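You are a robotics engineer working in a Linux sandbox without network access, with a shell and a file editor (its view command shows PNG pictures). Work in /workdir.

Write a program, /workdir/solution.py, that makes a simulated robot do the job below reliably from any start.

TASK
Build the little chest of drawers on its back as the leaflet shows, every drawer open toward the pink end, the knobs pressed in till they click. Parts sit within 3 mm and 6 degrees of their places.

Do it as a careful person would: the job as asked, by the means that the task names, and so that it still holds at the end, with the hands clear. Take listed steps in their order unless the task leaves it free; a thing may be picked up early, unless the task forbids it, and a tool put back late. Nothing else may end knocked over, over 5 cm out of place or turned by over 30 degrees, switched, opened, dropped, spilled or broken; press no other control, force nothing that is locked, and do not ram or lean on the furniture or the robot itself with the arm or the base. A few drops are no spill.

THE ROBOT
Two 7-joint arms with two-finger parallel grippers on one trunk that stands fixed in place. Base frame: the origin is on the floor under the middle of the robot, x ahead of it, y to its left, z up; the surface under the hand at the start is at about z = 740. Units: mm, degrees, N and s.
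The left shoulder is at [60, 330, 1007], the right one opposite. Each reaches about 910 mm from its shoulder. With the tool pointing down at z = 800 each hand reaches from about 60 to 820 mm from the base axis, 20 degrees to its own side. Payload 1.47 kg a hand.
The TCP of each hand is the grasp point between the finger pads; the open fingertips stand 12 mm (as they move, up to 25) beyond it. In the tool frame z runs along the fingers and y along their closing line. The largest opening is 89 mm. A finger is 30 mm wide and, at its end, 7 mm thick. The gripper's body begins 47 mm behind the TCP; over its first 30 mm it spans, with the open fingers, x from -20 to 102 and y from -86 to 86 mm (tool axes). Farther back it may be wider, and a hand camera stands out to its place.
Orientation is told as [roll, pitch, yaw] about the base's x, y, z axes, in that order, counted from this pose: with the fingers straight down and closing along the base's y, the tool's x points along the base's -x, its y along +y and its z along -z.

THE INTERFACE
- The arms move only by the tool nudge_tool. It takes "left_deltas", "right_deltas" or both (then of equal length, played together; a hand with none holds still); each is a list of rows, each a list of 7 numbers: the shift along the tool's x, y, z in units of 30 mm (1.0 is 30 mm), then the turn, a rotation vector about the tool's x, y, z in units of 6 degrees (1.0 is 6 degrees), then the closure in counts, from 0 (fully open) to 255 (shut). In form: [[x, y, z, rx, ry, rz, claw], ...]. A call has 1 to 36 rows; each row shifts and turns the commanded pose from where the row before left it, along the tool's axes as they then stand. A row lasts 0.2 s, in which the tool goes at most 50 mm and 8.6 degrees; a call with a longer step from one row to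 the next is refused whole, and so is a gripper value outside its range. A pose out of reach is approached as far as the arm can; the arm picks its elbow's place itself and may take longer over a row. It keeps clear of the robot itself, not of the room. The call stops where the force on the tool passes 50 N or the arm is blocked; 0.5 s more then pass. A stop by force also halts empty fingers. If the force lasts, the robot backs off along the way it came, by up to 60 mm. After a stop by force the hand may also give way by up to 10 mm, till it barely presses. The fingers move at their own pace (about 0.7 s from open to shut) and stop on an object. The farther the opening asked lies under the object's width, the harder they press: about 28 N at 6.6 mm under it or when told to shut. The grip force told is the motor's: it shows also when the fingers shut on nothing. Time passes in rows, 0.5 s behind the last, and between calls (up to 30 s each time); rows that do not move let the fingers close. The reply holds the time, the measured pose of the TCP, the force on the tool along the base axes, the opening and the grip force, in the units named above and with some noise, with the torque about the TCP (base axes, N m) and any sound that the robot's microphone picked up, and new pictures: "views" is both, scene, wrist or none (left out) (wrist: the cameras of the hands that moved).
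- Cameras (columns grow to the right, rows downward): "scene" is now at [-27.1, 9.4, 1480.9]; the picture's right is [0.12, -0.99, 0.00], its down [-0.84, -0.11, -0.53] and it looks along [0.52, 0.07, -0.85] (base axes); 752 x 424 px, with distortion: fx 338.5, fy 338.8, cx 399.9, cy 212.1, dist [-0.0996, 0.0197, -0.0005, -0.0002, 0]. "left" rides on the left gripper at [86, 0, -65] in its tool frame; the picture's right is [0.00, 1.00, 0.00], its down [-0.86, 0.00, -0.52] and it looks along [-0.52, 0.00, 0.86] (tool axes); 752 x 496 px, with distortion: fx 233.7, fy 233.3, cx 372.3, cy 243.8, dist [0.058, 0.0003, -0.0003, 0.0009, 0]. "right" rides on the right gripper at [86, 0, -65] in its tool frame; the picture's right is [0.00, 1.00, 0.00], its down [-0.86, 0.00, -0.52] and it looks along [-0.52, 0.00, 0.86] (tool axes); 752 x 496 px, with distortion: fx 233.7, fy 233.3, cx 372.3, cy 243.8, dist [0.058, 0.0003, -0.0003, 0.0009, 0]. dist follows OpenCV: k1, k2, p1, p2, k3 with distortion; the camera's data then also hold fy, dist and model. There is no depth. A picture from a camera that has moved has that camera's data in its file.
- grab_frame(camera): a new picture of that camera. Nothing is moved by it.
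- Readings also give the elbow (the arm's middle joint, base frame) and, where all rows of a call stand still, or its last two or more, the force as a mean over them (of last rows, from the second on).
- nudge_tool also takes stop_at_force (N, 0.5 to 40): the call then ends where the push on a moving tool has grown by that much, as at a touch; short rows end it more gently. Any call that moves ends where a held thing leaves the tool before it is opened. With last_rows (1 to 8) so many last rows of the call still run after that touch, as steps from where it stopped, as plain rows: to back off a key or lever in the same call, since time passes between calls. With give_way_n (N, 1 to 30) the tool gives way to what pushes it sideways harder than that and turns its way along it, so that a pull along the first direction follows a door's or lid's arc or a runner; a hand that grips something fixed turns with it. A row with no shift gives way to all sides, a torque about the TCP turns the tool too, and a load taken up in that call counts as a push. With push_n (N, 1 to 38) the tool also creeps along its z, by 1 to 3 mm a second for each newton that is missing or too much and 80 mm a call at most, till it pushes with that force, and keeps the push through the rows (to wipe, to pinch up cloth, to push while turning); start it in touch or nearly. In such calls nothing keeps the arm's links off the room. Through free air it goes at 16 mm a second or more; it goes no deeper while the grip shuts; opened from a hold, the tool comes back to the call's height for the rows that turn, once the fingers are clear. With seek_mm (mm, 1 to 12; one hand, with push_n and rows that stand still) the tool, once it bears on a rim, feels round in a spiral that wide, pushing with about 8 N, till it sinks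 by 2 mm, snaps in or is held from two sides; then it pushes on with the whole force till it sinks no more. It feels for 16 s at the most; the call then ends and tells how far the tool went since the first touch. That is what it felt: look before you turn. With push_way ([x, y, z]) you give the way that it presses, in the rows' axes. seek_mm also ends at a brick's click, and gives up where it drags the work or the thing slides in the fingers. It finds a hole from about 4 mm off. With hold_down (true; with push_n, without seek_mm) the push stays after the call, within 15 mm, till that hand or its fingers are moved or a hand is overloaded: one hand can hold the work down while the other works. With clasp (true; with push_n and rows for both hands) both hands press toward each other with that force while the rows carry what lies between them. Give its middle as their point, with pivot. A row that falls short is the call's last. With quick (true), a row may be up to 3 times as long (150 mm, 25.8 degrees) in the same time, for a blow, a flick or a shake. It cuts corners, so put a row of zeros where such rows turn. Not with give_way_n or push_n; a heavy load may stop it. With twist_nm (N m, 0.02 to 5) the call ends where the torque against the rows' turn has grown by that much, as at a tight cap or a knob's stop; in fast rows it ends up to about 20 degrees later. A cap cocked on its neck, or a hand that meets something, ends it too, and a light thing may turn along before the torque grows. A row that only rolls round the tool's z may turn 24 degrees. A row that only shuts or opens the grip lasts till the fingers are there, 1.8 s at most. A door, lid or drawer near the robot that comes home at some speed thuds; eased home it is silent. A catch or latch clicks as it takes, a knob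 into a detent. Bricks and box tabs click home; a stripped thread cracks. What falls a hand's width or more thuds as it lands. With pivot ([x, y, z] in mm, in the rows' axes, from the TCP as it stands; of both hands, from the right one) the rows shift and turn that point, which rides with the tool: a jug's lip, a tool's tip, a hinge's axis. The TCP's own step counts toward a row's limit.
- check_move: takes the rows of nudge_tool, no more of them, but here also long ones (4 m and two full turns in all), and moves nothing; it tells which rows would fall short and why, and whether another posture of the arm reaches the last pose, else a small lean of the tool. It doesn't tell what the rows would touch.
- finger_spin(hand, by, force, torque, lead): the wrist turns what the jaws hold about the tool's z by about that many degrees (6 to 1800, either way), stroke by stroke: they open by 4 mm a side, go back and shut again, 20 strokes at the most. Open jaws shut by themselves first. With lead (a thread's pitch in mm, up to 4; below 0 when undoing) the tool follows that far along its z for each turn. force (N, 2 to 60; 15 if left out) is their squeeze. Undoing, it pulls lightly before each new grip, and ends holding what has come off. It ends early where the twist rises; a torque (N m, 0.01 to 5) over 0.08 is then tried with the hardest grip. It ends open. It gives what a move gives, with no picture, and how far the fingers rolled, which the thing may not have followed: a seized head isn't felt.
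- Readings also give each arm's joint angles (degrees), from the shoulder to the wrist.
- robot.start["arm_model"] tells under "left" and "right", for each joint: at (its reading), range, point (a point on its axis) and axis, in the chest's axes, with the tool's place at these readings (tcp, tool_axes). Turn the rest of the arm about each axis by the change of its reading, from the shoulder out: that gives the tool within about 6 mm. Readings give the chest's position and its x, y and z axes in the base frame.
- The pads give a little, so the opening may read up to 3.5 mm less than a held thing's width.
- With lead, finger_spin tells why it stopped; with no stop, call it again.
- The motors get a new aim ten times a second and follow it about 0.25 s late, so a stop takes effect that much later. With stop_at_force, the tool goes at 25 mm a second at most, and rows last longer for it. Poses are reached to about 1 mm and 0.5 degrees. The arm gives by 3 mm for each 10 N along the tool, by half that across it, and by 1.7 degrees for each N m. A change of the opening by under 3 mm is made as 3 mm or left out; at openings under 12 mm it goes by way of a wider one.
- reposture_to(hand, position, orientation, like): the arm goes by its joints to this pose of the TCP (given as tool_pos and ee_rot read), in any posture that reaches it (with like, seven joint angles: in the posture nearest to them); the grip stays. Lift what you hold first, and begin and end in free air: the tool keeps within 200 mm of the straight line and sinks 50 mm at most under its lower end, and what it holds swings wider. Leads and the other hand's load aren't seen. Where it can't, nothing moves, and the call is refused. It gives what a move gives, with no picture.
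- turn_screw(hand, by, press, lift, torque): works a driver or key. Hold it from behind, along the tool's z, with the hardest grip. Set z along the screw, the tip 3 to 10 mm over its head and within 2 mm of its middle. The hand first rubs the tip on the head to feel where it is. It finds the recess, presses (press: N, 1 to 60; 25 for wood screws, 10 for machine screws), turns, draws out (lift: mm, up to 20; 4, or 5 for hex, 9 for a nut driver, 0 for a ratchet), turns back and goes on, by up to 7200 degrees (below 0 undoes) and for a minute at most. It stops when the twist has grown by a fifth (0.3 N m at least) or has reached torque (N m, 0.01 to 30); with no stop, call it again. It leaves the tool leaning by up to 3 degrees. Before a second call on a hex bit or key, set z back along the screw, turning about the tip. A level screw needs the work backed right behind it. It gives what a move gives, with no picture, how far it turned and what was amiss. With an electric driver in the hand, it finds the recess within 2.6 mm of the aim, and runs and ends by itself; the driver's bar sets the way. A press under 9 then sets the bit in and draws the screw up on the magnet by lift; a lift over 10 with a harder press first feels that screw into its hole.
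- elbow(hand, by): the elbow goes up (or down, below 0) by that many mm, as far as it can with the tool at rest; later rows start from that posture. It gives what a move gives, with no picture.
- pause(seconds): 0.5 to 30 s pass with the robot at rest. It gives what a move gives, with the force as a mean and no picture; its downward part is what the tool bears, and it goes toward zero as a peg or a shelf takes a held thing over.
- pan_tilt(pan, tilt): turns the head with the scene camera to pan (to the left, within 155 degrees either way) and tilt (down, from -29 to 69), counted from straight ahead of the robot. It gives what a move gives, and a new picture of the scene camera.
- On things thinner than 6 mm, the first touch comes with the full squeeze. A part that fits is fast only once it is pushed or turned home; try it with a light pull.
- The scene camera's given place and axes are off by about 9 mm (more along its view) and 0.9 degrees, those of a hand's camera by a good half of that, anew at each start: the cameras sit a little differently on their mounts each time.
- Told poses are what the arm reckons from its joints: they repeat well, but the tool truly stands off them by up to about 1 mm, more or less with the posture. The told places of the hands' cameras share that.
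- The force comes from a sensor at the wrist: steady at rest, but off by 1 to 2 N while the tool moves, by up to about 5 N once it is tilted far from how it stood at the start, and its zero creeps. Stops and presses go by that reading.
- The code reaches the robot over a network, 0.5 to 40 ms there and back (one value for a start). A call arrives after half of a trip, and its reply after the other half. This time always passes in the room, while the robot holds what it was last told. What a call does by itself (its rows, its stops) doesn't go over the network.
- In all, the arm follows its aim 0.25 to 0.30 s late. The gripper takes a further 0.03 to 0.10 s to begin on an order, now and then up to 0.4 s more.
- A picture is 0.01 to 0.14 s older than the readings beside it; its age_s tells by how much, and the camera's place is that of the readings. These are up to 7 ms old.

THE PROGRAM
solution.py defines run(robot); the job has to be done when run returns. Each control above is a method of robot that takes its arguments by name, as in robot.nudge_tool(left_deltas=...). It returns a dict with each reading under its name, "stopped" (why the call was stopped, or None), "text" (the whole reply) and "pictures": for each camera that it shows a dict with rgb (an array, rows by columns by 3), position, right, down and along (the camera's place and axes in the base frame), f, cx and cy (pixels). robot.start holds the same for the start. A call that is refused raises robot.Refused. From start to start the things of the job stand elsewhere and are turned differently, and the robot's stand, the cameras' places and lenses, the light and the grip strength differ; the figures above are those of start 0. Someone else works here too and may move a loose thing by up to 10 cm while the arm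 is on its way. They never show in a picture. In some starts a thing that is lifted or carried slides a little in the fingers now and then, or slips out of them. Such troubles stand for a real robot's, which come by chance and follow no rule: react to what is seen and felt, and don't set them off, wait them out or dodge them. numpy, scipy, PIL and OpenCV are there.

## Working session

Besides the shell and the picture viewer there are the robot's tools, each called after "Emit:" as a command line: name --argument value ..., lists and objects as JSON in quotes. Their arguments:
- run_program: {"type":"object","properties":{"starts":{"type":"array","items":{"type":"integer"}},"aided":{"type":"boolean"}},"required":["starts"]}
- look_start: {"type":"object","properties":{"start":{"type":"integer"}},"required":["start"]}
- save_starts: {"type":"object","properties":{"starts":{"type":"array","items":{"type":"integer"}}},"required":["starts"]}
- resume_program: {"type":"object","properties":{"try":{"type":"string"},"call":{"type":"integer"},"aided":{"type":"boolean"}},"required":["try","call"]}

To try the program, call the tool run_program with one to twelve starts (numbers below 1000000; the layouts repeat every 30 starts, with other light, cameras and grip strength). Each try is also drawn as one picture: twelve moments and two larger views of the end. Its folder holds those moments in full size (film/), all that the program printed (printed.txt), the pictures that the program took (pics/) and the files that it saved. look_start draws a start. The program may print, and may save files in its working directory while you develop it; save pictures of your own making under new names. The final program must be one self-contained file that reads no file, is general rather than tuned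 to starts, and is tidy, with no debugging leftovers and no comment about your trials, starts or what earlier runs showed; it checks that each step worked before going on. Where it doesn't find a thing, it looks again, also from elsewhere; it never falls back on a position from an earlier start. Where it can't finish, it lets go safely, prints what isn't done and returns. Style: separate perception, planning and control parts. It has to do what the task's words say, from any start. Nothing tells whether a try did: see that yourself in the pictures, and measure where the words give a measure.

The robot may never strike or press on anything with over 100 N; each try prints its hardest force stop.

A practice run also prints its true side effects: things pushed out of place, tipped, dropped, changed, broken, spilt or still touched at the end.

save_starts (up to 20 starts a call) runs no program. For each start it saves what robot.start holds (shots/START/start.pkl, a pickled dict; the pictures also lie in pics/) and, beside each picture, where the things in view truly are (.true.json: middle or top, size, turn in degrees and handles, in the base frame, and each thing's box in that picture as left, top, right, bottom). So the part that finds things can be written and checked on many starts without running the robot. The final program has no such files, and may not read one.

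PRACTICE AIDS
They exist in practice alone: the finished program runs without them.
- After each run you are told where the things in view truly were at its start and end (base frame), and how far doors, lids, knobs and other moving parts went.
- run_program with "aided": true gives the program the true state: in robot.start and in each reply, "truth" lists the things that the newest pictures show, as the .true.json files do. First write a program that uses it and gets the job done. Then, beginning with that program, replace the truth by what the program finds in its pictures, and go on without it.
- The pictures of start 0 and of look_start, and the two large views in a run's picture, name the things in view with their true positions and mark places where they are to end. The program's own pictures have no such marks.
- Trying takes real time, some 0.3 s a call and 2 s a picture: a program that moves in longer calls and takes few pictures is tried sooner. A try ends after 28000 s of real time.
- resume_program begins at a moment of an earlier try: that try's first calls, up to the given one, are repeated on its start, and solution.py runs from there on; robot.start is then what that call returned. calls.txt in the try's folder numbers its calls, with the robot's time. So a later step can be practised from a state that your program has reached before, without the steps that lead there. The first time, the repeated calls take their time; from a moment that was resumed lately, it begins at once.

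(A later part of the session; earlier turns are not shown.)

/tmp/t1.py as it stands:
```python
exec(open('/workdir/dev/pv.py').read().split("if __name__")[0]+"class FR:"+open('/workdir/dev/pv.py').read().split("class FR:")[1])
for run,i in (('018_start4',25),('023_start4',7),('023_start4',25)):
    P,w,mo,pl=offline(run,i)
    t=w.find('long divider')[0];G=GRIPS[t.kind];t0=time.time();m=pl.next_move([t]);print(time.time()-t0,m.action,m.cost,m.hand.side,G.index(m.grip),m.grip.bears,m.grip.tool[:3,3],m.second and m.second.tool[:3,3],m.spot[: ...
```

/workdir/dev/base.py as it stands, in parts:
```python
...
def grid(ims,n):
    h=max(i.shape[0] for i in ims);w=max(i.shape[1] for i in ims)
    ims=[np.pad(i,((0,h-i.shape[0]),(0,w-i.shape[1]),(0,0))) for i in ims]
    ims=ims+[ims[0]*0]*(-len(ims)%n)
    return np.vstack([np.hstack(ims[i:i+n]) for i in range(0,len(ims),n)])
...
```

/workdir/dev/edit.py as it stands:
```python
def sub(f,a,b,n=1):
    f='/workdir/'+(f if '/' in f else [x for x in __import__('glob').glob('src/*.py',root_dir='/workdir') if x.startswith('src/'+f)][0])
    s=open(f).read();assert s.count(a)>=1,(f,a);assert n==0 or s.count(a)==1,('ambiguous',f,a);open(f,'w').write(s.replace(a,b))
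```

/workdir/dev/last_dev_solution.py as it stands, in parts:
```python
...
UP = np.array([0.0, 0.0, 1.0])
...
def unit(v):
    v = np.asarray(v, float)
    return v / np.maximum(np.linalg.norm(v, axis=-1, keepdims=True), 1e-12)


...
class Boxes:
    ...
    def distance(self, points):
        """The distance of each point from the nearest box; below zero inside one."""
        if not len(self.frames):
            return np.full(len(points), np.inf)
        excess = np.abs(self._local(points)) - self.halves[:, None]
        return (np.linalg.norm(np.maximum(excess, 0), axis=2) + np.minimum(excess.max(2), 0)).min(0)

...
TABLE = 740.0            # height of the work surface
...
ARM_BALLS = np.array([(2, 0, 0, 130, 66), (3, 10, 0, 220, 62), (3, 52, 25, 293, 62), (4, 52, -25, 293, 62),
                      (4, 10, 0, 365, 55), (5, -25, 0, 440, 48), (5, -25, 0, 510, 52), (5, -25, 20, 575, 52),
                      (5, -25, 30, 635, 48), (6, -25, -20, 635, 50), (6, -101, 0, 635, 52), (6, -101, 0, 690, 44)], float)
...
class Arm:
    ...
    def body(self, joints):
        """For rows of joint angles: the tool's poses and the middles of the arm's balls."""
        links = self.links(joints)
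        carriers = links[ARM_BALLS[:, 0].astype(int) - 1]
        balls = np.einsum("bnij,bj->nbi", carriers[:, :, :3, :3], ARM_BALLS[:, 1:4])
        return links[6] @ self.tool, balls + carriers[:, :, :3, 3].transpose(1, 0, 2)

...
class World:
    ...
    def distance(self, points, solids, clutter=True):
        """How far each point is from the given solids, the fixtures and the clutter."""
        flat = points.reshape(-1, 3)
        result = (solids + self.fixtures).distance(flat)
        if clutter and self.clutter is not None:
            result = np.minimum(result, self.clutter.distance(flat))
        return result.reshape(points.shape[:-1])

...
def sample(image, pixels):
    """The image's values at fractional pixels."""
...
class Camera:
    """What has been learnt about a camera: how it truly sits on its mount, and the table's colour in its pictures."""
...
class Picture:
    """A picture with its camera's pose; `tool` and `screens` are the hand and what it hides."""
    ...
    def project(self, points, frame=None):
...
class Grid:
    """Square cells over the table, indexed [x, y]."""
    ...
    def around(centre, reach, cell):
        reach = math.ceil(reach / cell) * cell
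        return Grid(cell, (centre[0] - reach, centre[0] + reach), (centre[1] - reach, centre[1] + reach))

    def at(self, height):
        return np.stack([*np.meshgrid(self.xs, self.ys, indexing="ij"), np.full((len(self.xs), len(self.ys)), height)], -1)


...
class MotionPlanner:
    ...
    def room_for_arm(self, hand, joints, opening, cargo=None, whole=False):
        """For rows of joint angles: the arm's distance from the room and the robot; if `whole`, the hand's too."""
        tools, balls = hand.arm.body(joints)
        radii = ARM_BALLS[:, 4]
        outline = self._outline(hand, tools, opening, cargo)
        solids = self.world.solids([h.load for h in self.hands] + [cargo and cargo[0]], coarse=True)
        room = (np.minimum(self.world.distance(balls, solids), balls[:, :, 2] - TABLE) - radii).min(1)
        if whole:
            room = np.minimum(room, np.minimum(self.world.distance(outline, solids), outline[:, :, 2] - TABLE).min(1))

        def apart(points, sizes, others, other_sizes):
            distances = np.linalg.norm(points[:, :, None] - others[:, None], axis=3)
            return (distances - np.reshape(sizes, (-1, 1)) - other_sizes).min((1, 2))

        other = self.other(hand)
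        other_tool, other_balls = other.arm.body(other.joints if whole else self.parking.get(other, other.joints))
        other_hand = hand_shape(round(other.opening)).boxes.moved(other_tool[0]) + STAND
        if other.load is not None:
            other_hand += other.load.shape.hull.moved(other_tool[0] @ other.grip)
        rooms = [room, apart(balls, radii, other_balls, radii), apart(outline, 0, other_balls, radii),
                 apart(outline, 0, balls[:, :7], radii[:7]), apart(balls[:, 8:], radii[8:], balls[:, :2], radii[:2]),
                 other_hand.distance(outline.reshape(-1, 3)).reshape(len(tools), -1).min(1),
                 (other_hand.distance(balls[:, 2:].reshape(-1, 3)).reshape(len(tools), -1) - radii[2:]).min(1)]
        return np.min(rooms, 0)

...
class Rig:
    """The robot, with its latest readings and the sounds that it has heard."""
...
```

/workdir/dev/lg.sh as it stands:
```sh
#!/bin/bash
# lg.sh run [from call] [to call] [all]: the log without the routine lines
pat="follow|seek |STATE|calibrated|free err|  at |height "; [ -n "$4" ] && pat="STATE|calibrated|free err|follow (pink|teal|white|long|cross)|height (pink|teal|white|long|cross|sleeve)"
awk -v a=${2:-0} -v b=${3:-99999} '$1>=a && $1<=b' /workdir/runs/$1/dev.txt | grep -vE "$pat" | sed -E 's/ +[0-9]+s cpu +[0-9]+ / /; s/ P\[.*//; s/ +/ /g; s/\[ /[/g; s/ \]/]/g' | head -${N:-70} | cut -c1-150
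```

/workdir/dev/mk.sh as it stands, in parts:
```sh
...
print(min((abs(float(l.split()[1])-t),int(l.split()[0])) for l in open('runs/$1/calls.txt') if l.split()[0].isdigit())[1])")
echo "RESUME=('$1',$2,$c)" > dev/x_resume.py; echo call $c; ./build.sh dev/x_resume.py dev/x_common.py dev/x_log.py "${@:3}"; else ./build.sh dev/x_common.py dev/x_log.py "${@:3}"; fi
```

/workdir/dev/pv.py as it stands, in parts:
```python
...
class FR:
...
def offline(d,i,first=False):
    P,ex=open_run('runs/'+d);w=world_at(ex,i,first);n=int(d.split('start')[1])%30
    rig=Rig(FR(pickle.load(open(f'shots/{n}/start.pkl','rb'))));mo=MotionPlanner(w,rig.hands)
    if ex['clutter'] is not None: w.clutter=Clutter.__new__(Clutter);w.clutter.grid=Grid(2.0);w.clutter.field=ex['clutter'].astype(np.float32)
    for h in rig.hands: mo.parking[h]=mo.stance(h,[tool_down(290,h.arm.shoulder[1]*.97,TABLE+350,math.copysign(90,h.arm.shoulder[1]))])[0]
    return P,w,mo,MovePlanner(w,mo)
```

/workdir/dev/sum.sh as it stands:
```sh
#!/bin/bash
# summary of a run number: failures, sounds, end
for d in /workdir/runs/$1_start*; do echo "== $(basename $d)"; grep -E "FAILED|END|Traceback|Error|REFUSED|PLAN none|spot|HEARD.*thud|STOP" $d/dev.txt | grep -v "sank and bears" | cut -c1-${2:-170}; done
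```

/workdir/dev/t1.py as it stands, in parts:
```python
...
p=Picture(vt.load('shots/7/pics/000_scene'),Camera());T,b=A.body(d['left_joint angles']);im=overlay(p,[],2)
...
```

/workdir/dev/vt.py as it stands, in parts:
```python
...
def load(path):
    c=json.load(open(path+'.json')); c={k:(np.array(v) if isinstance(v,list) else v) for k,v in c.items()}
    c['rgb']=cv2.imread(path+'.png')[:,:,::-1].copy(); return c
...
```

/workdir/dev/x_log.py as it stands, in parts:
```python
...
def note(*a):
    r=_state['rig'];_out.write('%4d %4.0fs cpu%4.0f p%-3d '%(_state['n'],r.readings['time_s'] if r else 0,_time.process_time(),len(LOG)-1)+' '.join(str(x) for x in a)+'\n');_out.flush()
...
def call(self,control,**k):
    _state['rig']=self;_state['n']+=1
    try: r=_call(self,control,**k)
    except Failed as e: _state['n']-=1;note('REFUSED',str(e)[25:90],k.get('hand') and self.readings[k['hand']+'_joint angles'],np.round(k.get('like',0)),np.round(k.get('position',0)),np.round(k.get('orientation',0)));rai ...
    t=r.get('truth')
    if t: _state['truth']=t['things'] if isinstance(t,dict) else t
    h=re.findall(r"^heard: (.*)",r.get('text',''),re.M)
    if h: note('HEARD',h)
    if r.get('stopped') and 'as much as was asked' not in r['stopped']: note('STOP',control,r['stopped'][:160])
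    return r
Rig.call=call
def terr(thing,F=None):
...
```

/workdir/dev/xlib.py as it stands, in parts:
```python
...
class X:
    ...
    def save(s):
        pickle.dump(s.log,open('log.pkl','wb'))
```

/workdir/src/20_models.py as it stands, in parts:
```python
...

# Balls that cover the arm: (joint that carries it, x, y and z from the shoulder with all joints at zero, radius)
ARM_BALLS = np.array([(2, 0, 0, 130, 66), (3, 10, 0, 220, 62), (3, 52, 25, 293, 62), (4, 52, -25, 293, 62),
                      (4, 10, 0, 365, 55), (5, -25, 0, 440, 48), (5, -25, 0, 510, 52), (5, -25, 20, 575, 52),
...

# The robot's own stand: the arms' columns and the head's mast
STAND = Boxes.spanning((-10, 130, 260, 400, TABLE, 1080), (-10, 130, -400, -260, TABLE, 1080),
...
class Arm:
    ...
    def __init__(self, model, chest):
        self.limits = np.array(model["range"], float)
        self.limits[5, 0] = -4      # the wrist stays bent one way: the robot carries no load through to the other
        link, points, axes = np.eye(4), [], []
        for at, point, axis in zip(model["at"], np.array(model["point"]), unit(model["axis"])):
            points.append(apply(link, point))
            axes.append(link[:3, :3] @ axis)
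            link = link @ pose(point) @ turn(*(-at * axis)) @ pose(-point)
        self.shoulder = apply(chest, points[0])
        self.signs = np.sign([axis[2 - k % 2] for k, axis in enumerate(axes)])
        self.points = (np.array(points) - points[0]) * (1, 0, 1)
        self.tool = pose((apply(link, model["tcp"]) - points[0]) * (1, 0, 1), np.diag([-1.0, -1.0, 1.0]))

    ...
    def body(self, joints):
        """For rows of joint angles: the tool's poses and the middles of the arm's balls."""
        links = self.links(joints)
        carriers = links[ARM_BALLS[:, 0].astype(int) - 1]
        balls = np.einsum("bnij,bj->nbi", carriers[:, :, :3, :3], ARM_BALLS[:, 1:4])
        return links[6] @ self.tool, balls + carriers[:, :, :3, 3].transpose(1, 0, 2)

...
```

Emit:
run_program --starts '[29]' --aided true

```text
start 29: the program ran to its end; ended at 47 s after 30 calls; force stops 0; side effects: none; picture: runs/036_start29/film.png
truly, at the start (base frame, mm): gold chest back middle [692.0, 191.0, 748.0], turned 2.0 degrees; blue chest sleeve middle [488.0, 244.0, 770.0], turned -161.0 degrees; two-slot divider middle [639.0, 400.0, 776.0], turned -90.0 degrees; one-slot divider middle [676.0, 400.0, 776.0], turned -90.0 degrees; one-slot divider middle [712.0, 400.0, 776.0], turned -90.0 degrees; pink little drawer middle [455.0, 76.0, 770.0], turned 94.0 degrees; pink little drawer middle [535.0, 46.0, 770.0], turned -98.0 degrees; white little drawer middle [425.0, -20.0, 770.0], turned 34.0 degrees; white little drawer middle [566.0, -34.0, 770.0], turned 14.0 degrees; teal little drawer middle [470.0, -165.0, 770.0], turned 30.0 degrees; teal little drawer middle [557.0, -158.0, 770.0], turned -78.0 degrees; drawer knob middle [630.0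, -12.0, 747.0], turned 120.0 degrees; drawer knob middle [596.0, 217.0, 747.0], turned 86.0 degrees; drawer knob middle [634.0, 28.0, 747.0], turned -156.0 degrees; drawer knob middle [716.0, -205.0, 747.0], turned -169.0 degrees; drawer knob middle [606.0, -84.0, 747.0], turned 2.0 degrees
truly, at the end (base frame, mm): gold chest back middle [692.0, 191.0, 748.0], turned 2.0 degrees; blue chest sleeve middle [488.0, 244.0, 770.0], turned -161.0 degrees; two-slot divider middle [639.0, 400.0, 776.0], turned -90.0 degrees; one-slot divider middle [676.0, 400.0, 776.0], turned -90.0 degrees; one-slot divider middle [712.0, 400.0, 776.0], turned -90.0 degrees; pink little drawer middle [455.0, 76.0, 770.0], turned 94.0 degrees; pink little drawer middle [535.0, 46.0, 770.0], turned -98.0 degrees; white little drawer middle [425.0, -20.0, 770.0], turned 34.0 degrees; white little drawer middle [566.0, -34.0, 770.0], turned 14.0 degrees; teal little drawer middle [470.0, -165.0, 770.0], turned 30.0 degrees; teal little drawer middle [557.0, -158.0, 770.0], turned -78.0 degrees; drawer knob middle [630.0, -12.0, 747.0], turned 120.0 degrees; drawer knob middle [596.0, 217.0, 747.0], turned 86.0 degrees; drawer knob middle [634.0, 28.0, 747.0], turned -156.0 degrees; drawer knob middle [716.0, -205.0, 747.0], turned -169.0 degrees; drawer knob middle [606.0, -84.0, 747.0], turned 2.0 degrees
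right reposture_to was refused: it found no way there; nothing moved
left [  5.2   0.1  -5.3  99.8   0.1  70.2 -90. ] [ 581.3  330.1 1087.5]
left [ 43.3  32.4 -66.2  95.2  56.6  57.8 -88.6] [ 703.3  384.5 1004.8]
left [-22.2   9.9  26.9  94.7 -69.2  49.8 -90.4] [ 716.9  424.1 1173.4]
left [ 46.7  22.1 -56.2  87.1 113.   40.3 -72. ] [ 784.4  242.9 1253.8]
left reposture_to was refused: it found no way there; nothing moved
right [  2.5   0.   -2.5 100.1  -0.1  70.  -90. ] [ 580.8 -330.1 1086.7]
right [ 43.6  32.4 -66.5  95.6  56.9  57.4 -88.6] [ 703.5 -385.4 1004.3]
right [-22.1   9.6  26.7  95.1 -69.3  49.4 -90.4] [ 716.3 -423.9 1173.9]
right [ 46.7  22.2 -56.5  87.  112.4  40.5 -71.2] [ 784.5 -244.2 1254.3]
Not built in: sleeve, pink drawer, pink drawer, teal drawer, teal drawer, white drawer, white drawer, long divider, cross divider, cross divider, knob, knob, knob, knob, knob, knob
```

```bash
cd /workdir; cat > /tmp/a1.py <<'E'
exec(open('/tmp/t1.py').read().split('\n')[0])
D=pickle.load(open('runs/036_start29/ims.pkl','rb'));rig=Rig(FR(pickle.load(open('shots/29/start.pkl','rb'))))
ims=[]
for k in map(int,sys.argv[1].split(',')):
    side,q,d=D[k];h=rig.hands[side=='right'];p=Picture(d,Camera());im=(255*(p.rgb/255.)**1.3).astype(np.uint8)
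    for b,rad in zip(h.arm.body(q)[1][0],ARM_BALLS[:,4]):
        dd=unit(b-p.eye);u=unit(np.cross(dd,UP));v=np.cross(dd,u);a=np.radians(np.arange(0,360,6))[:,None]
        cv2.polylines(im,[p.project(b+rad*(u*np.cos(a)+v*np.sin(a))).round().astype(np.int32)],True,(255,0,0))
    cv2.putText(im,str(k),(5,20),0,.7,(0,0,255),2);ims.append(im[:424])
vt.save('v/a.png',grid(ims,2))
E
python3 /tmp/a1.py 1,3,5,7,9,11,13,15
```

```text
(no output)
```

View /workdir/v/a.png

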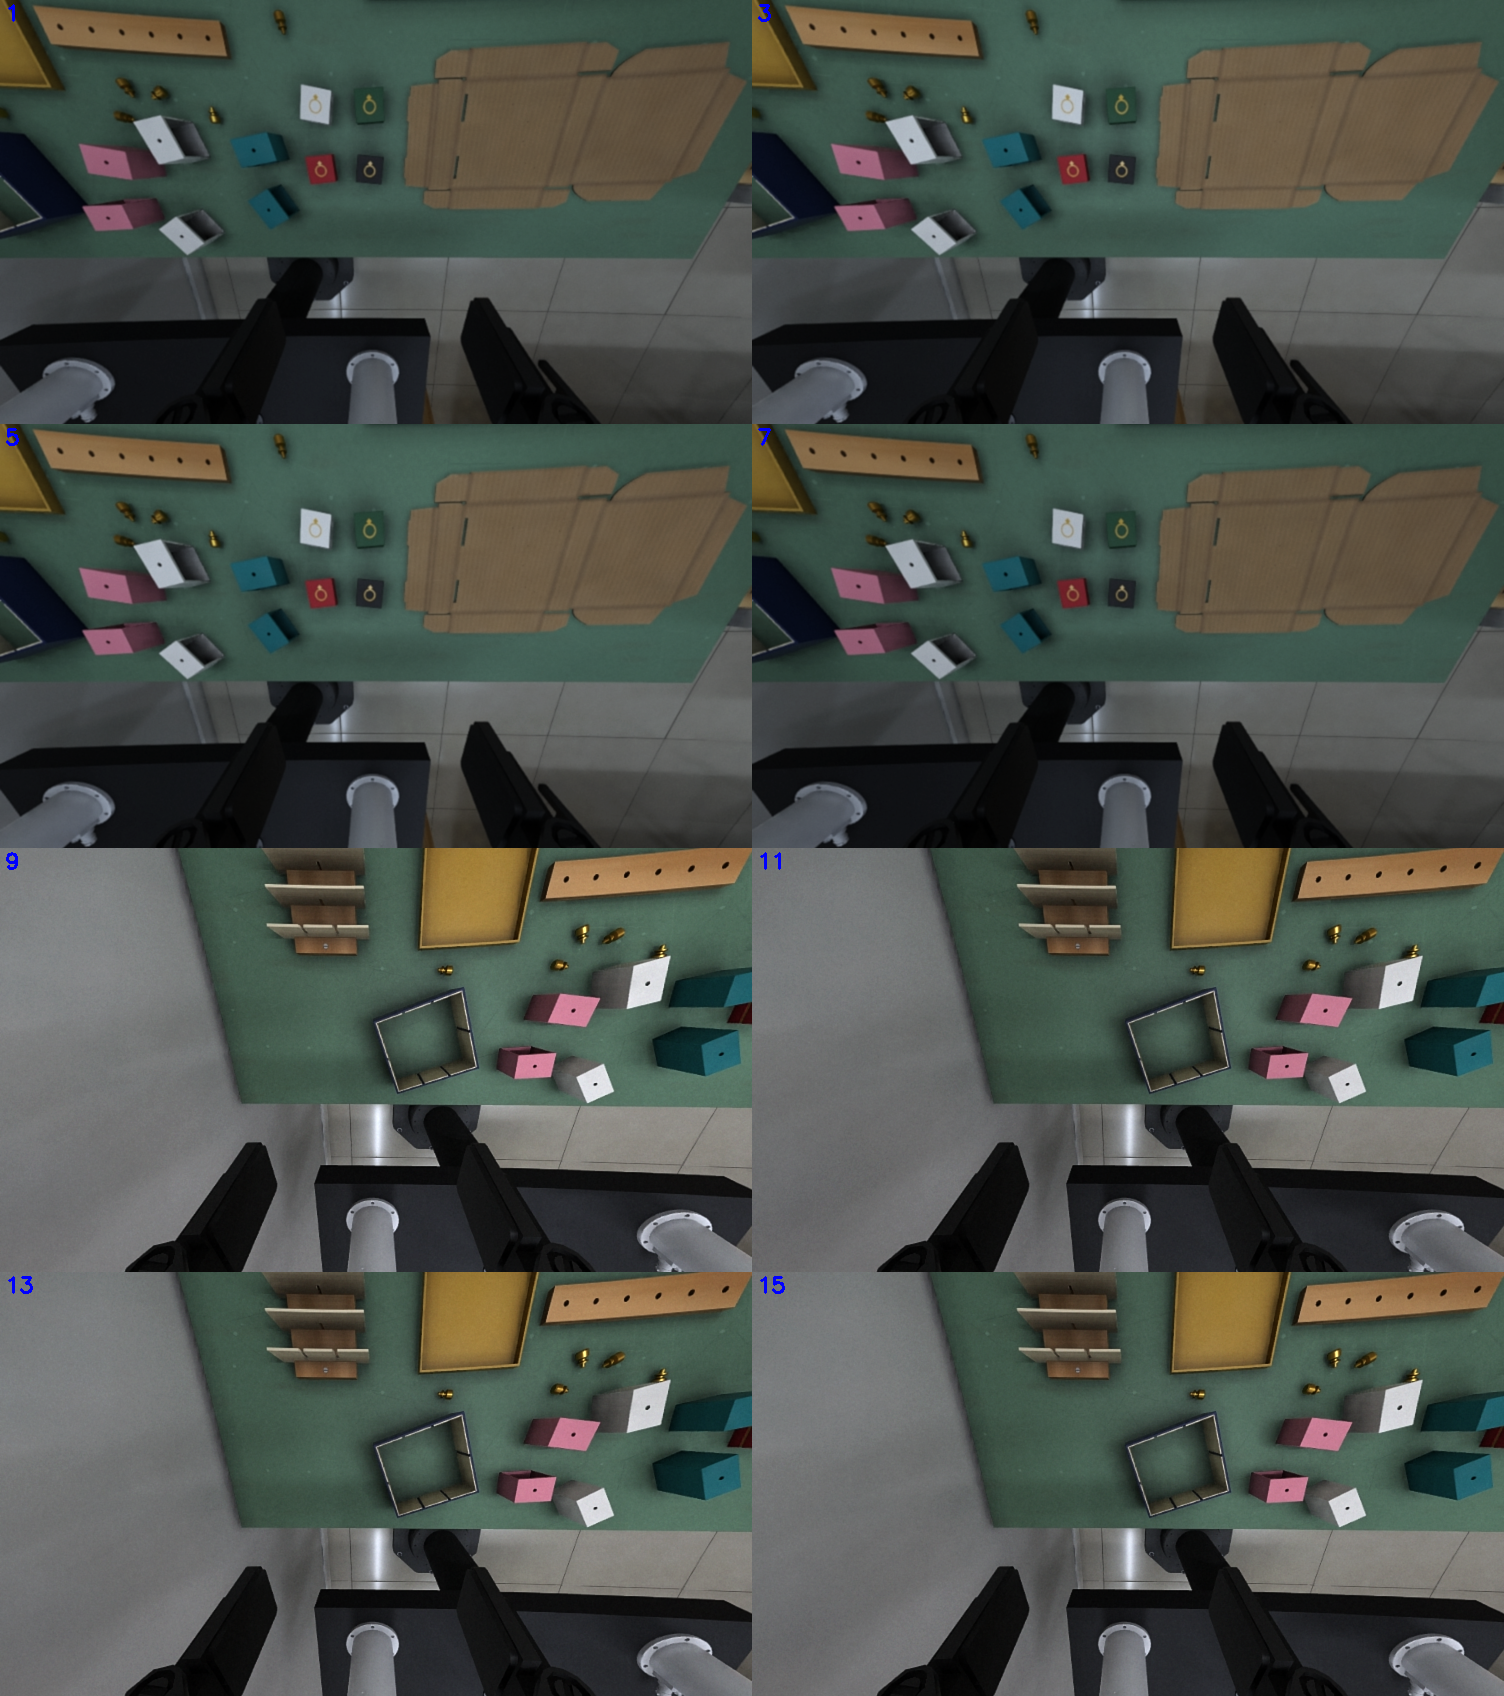

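```bash
cd /workdir; python3 - <<'E'
exec(open('/workdir/dev/edit.py').read())
s=open('src/20_models.py').read()
a=s[s.index('ARM_BALLS = np.array'):s.index('# The robot\'s own stand')]
sub('20',a,'''ARM_BALLS = np.array([(2, 0, 0, 130, 66), (3, 10, 0, 220, 58), (3, 52, -15, 293, 56), (4, 52, 55, 293, 54),
                      (4, -5, 60, 330, 52), (4, -25, 15, 375, 52), (5, -25, 0, 440, 48), (5, -25, 15, 510, 50),
                      (5, -25, 55, 570, 45), (5, -25, 55, 635, 46), (6, -25, -5, 635, 46), (6, -101, 0, 635, 52),
                      (6, -101, 0, 690, 44)], float)


''')
E
python3 /tmp/a1.py 0,2,4,6,8,10,12,14
```

```text
(no output)
```

View /workdir/v/a.png

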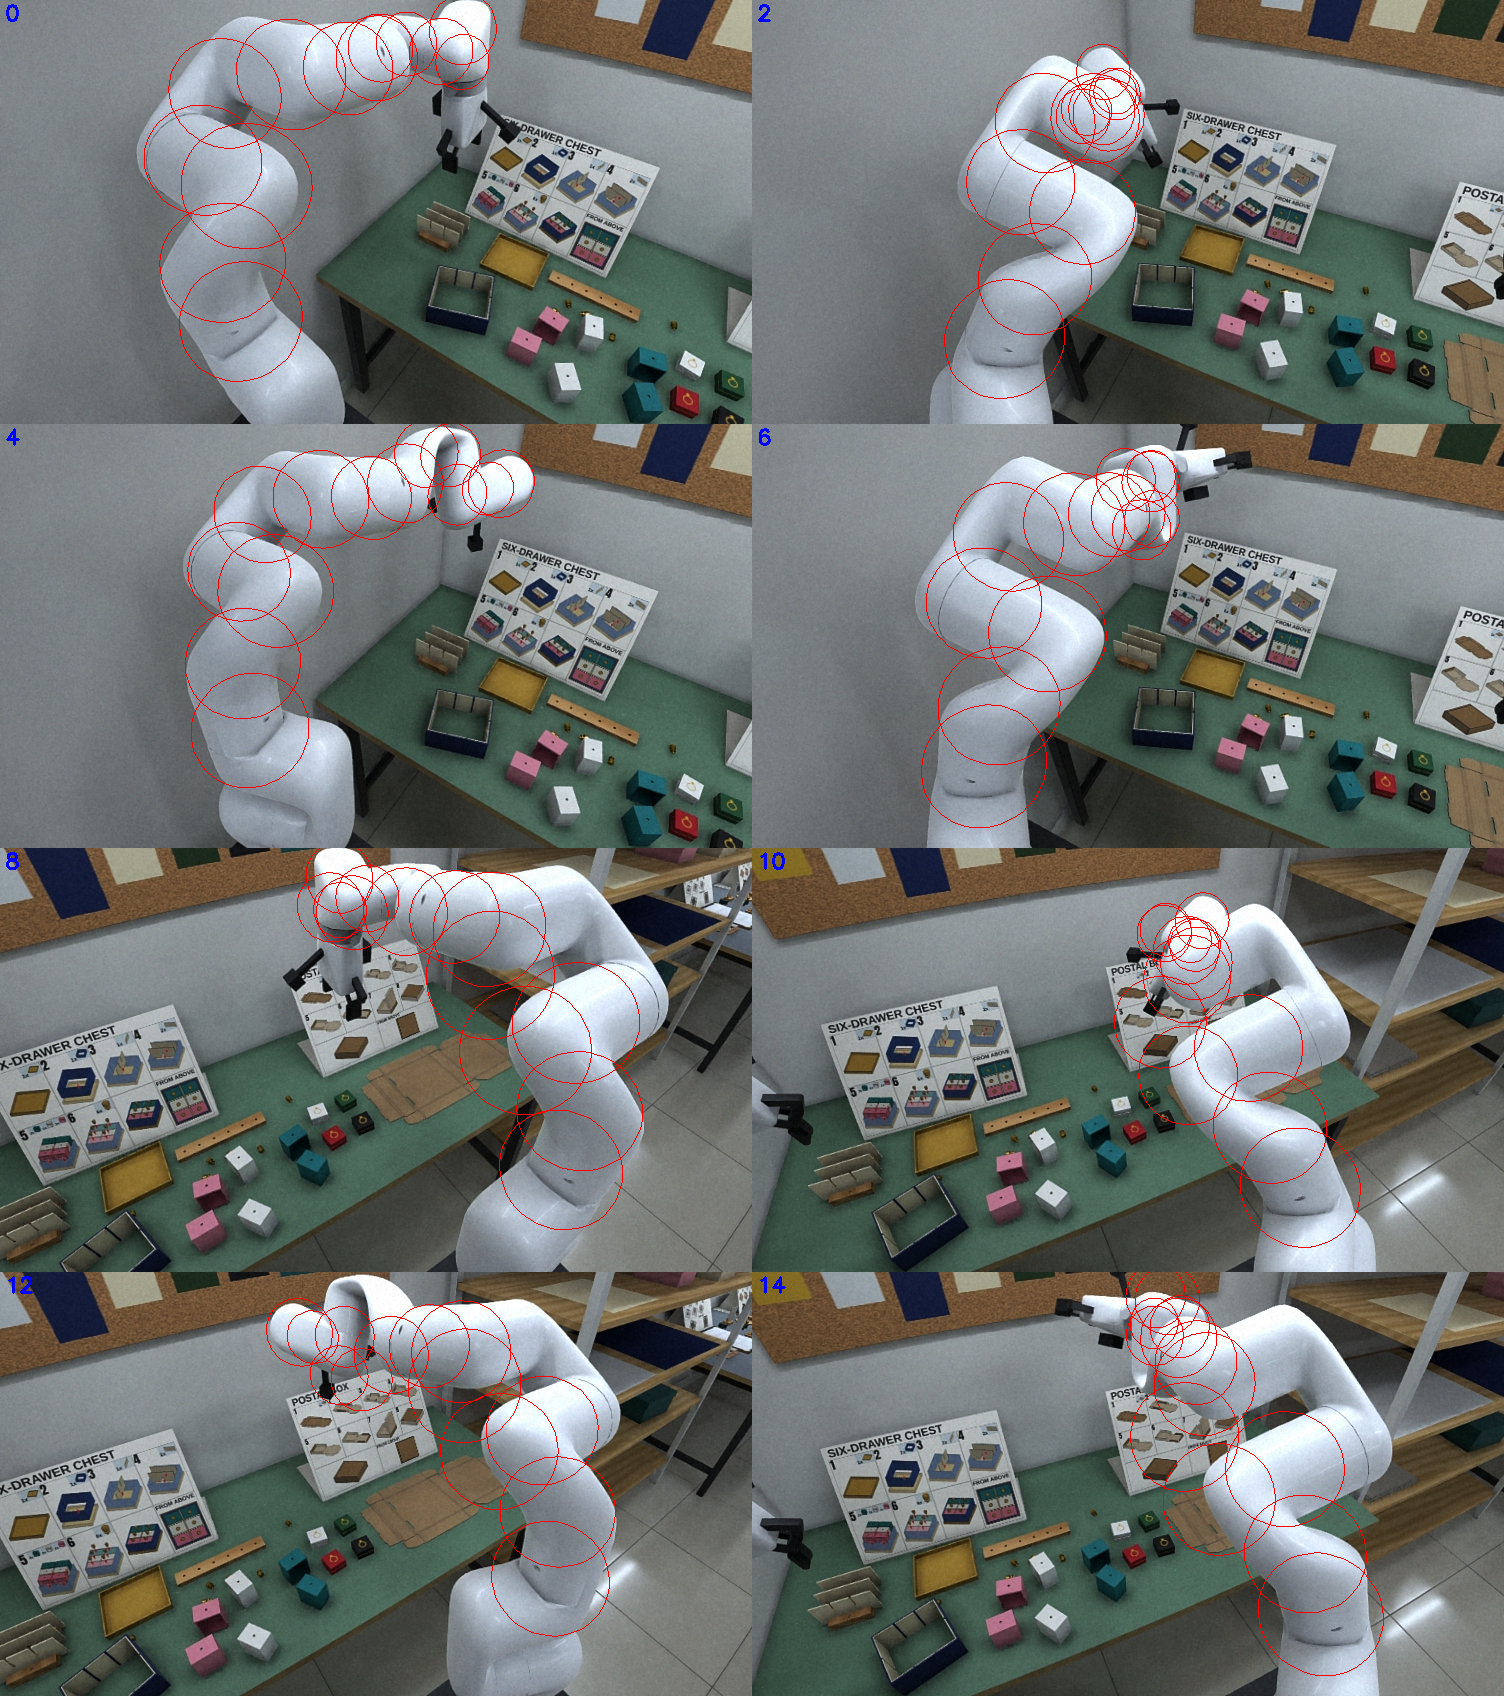

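```bash
cd /workdir; python3 - <<'E'
exec(open('/workdir/dev/edit.py').read())
s=open('src/20_models.py').read()
a=s[s.index('# Balls that cover the arm'):s.index('# The robot\'s own stand')]
sub('20',a,'''# Balls that cover the left arm: (joint that carries it, x, y and z from the shoulder with all joints at zero, radius)
ARM_BALLS = np.array([(2, 0, 0, 130, 64), (3, 10, 0, 220, 58), (3, 52, -12, 293, 56), (4, 52, 66, 293, 53),
                      (4, -22, 66, 335, 52), (4, -25, 15, 375, 54), (5, -25, 0, 440, 48), (5, -25, 15, 510, 50),
                      (5, -25, 55, 570, 45), (5, -25, 55, 635, 46), (6, -25, -5, 635, 46), (6, -101, 0, 635, 54),
                      (6, -101, 0, 690, 44)], float)

''')
sub('20','''        self.signs = np''','''        self.balls = ARM_BALLS[:, 1:4] * (1, np.sign(self.shoulder[1]), 1)
        self.signs = np''')
sub('20','carriers[:, :, :3, :3], ARM_BALLS[:, 1:4])','carriers[:, :, :3, :3], self.balls)')
sub('50','apart(outline, 0, balls[:, :7], radii[:7]), apart(balls[:, 8:], radii[8:],','apart(outline, 0, balls[:, :8], radii[:8]), apart(balls[:, 9:], radii[9:],')
E
python3 /tmp/a1.py 4,6,12,14
```

```text
(no output)
```

View /workdir/v/a.png

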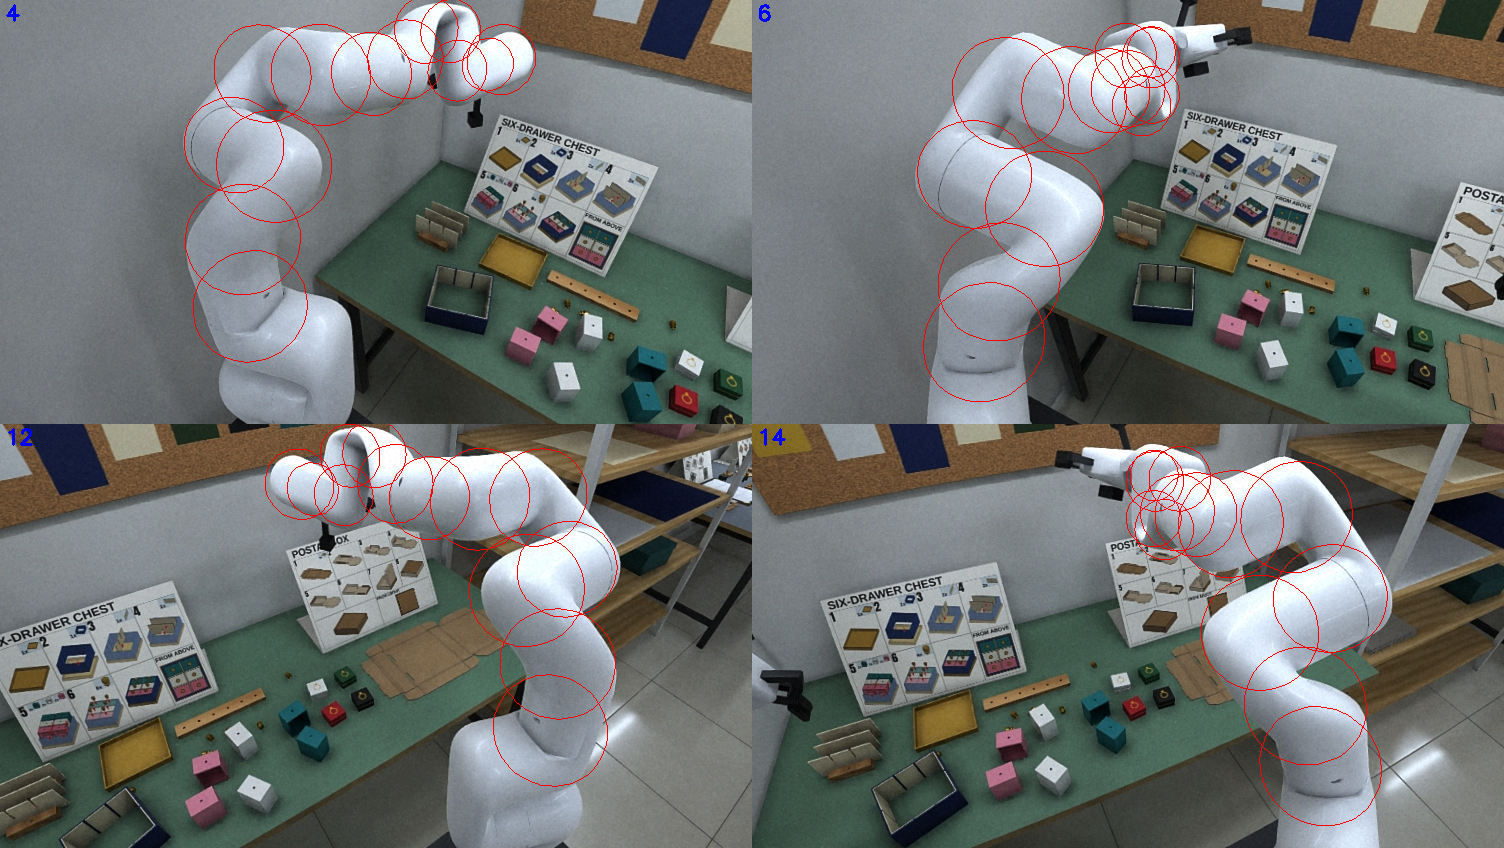

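```bash
cd /workdir; python3 - <<'E'
exec(open('/workdir/dev/edit.py').read())
sub('dev/x_log.py',"    if h: note('HEARD',h)\n","    if h: note('HEARD',h)\n    h=re.findall(r'^(.*(?:leant|struck|rammed|touched|bump).*)$',r.get('text',''),re.M)\n    if h: note('LEANT',h)\n")
sub('dev/sum.sh','|STOP"','|STOP|LEANT"')
E
N=60 dev/lg.sh 032_start0 491 600 | grep -E "PLAN|FAILED|guard|anyhow"; echo; N=160 dev/lg.sh 032_start2 340 1400 | grep -E "PLAN|FAILED" | head -44
cat > /tmp/c1.py <<'E'
exec(open('/tmp/t1.py').read().split('\n')[0])
ims=[]
for run,idx,pt in (('032_start0',range(79,87),(580,-210,747)),('032_start2',range(90,102),(725,-63,747))):
    P,w,mo,pl=offline(run,idx[-1]);pt=np.array(pt,float)
    V=sorted([P[i] for i in idx],key=lambda p:np.linalg.norm((p.eye-pt)))[:3]
    g=Grid.around(pt,60,.25)
    for p in V:
        im=sample(p.rgb.astype(np.float32),p.project(g.at(TABLE+12))).astype(np.uint8)[::-1,::-1].copy()
        for lev,col in ((2,(255,0,0)),(11,(255,255,0)),(20,(0,255,255))):
            m=(w.clutter.distance(g.at(TABLE+lev).reshape(-1,3)).reshape(im.shape[:2])<0).astype(np.uint8)[::-1,::-1].copy()
            cv2.drawContours(im,cv2.findContours(m,cv2.RETR_LIST,cv2.CHAIN_APPROX_NONE)[0],-1,col)
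        ims.append(im)
vt.save('v/a.png',grid(ims,3))
E
python3 /tmp/c1.py
```

```text
 491 p110 PLAN build in knob [580.06 -210.4 747.] right g0 c11.4 place [29.5 0.] 0
 503 p112 guard 4 stop err[-0.38 -0.95 12.06 -0.27 0.16 -0.01] F[0. 0.1 0.3]
 503 p112 FAILED the fingers met something on their way round the knob
 517 p115 anyhow knob True [579.28 -210.14 747.] up[1. -0. 0.] terr [-0.72 0.86 0.] 1.0
 524 p117 anyhow knob True [580.06 -210.04 747.] up[1. 0. 0.] terr [0.06 0.96 0.] 1.0
 524 p117 PLAN drag knob [580.06 -210.04 747.] right g- c9.3 spot [605.01 -214.13 747.]
 529 p117 guard 2 stop err[0. -0.18 4.2 0. -0. 0.1] F[0.7 -0.4 0.5]
 543 p120 anyhow knob True [588.25 -219.11 747.] up[1. 0. 0.] terr [-0.75 0.89 0.] 89.0
 550 p122 anyhow knob True [588.74 -219.25 747.] up[1. 0. 0.] terr [-0.26 0.75 0.] 89.0
 550 p122 PLAN build in knob [588.74 -219.25 747.] right g0 c11.2 place [29.5 0.] 0
 559 p124 guard 4 stop err[0.02 -0.51 3.76 0.05 0.09 -0.19] F[2.2 -0.9 0.4]
 559 p124 FAILED the fingers met something on their way round the knob
 573 p127 anyhow knob True [588.32 -218.86 747.] up[1. 0. 0.] terr [-0.68 1.14 0.] 89.0
 580 p129 anyhow knob True [588.52 -219.22 747.] up[1. 0. 0.] terr [-0.48 0.78 0.] 91.0
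 580 p129 PLAN build in knob [588.52 -219.22 747.] right g1 c18.7 place [29.5 0.] 0
 588 p131 guard 4 stop err[0.14 -0.54 2.76 -0.23 -0.22 -0.34] F[0.1 0.3 0.7]
 588 p131 FAILED the fingers met something on their way round the knob

 381 p100 PLAN build in knob [613.42 -76.3 747.] left g0 c0.1 place [-29.5 0.] -105
 406 p104 PLAN build in knob [644.58 -205.16 747.] right g0 c0.1 place [29.5 43.] 150
 431 p108 PLAN build in knob [765.54 -150.04 747.] right g0 c0.1 place [-29.5 43.] 150
 457 p112 PLAN build in knob [715.32 -217.44 747.] right g0 c0.9 place [29.5 0.] -105
 481 p117 FAILED the knob is not in its place
 538 p134 PLAN set down knob [576.34 181.53 810.] left g2 c11.1 spot [435. -115. 747.]
 543 p136 FAILED the knob lies otherwise than thought
 545 p136 PLAN build in knob [570.04 182.43 810.] left g1 c5.5 place [29.5 0.] -105
 548 p137 FAILED the knob lies otherwise than thought
 548 p137 PLAN set down knob [795.52 -196.34 747.] right g9 c10.0 spot [435. -115. 747.]
 570 p141 PLAN build in knob [432.8 -120.5 747.] left g0 c0.2 place [29.5 0.] -105
 577 p143 FAILED the knob is not where it was
 597 p148 PLAN build in knob [470.02 -74.98 747.] left g0 c0.2 place [29.5 0.] -105
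 623 p153 FAILED the knob is not in its place
 623 p153 PLAN set down knob [576.64 182.13 810.] left g8 c12.2 spot [435. -115. 747.]
 627 p154 FAILED the knob lies otherwise than thought
 627 p154 PLAN set down knob [575.44 177.63 810.] left g8 c61.7 spot [435. -115. 747.]
 630 p155 FAILED the knob lies otherwise than thought
 630 p155 PLAN build in knob [580.54 180.33 810.] left g0 c3.8 place [29.5 0.] -105
 634 p156 FAILED the knob lies otherwise than thought
 634 p156 PLAN set down knob [580.54 182.73 810.] left g8 c12.2 spot [435. -115. 747.]
 638 p157 FAILED the knob lies otherwise than thought
 638 p157 PLAN set down knob [575.44 177.33 810.] left g8 c61.7 spot [435. -115. 747.]
 641 p158 FAILED the knob lies otherwise than thought
 641 p158 PLAN build in knob [580.54 180.33 810.] left g0 c3.8 place [29.5 0.] -105
 645 p159 FAILED the knob lies otherwise than thought
 645 p159 PLAN set down knob [579.94 182.73 810.] left g8 c12.2 spot [435. -115. 747.]
 649 p160 FAILED the knob lies otherwise than thought
 649 p160 PLAN set down knob [575.44 177.33 810.] left g8 c61.7 spot [435. -115. 747.]
 652 p161 FAILED the knob lies otherwise than thought
 652 p161 PLAN build in knob [580.24 179.43 810.] left g0 c3.8 place [29.5 0.] -105
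 656 p162 FAILED the knob lies otherwise than thought
 656 p162 PLAN set down knob [725.52 -64.02 747.] left g29 c20.6 spot [435. -115. 747.]
 665 p164 FAILED the fingers met something on their way round the knob
 688 p169 PLAN set down knob [725.04 -63.84 747.] left g4 c26.5 spot [435. -115. 747.]
 697 p171 FAILED the fingers met something on their way round the knob
 719 p176 PLAN set down knob [725.09 -63.86 747.] left g30 c34.0 spot [435. -115. 747.]
 726 p178 FAILED the knob lies otherwise than thought
 728 p178 PLAN set down knob [726.29 -69.56 747.] right g3 c31.2 spot [435. -115. 747.]
 734 p179 FAILED the knob lies otherwise than thought
 736 p179 PLAN set down knob [724.49 -63.26 747.] left g30 c34.0 spot [435. -115. 747.]
 744 p181 FAILED the knob is not where it was
 765 p186 PLAN set down knob [724.98 -63.56 747.] left g30 c34.0 spot [435. -115. 747.]
 772 p188 FAILED the knob is not where it was
```

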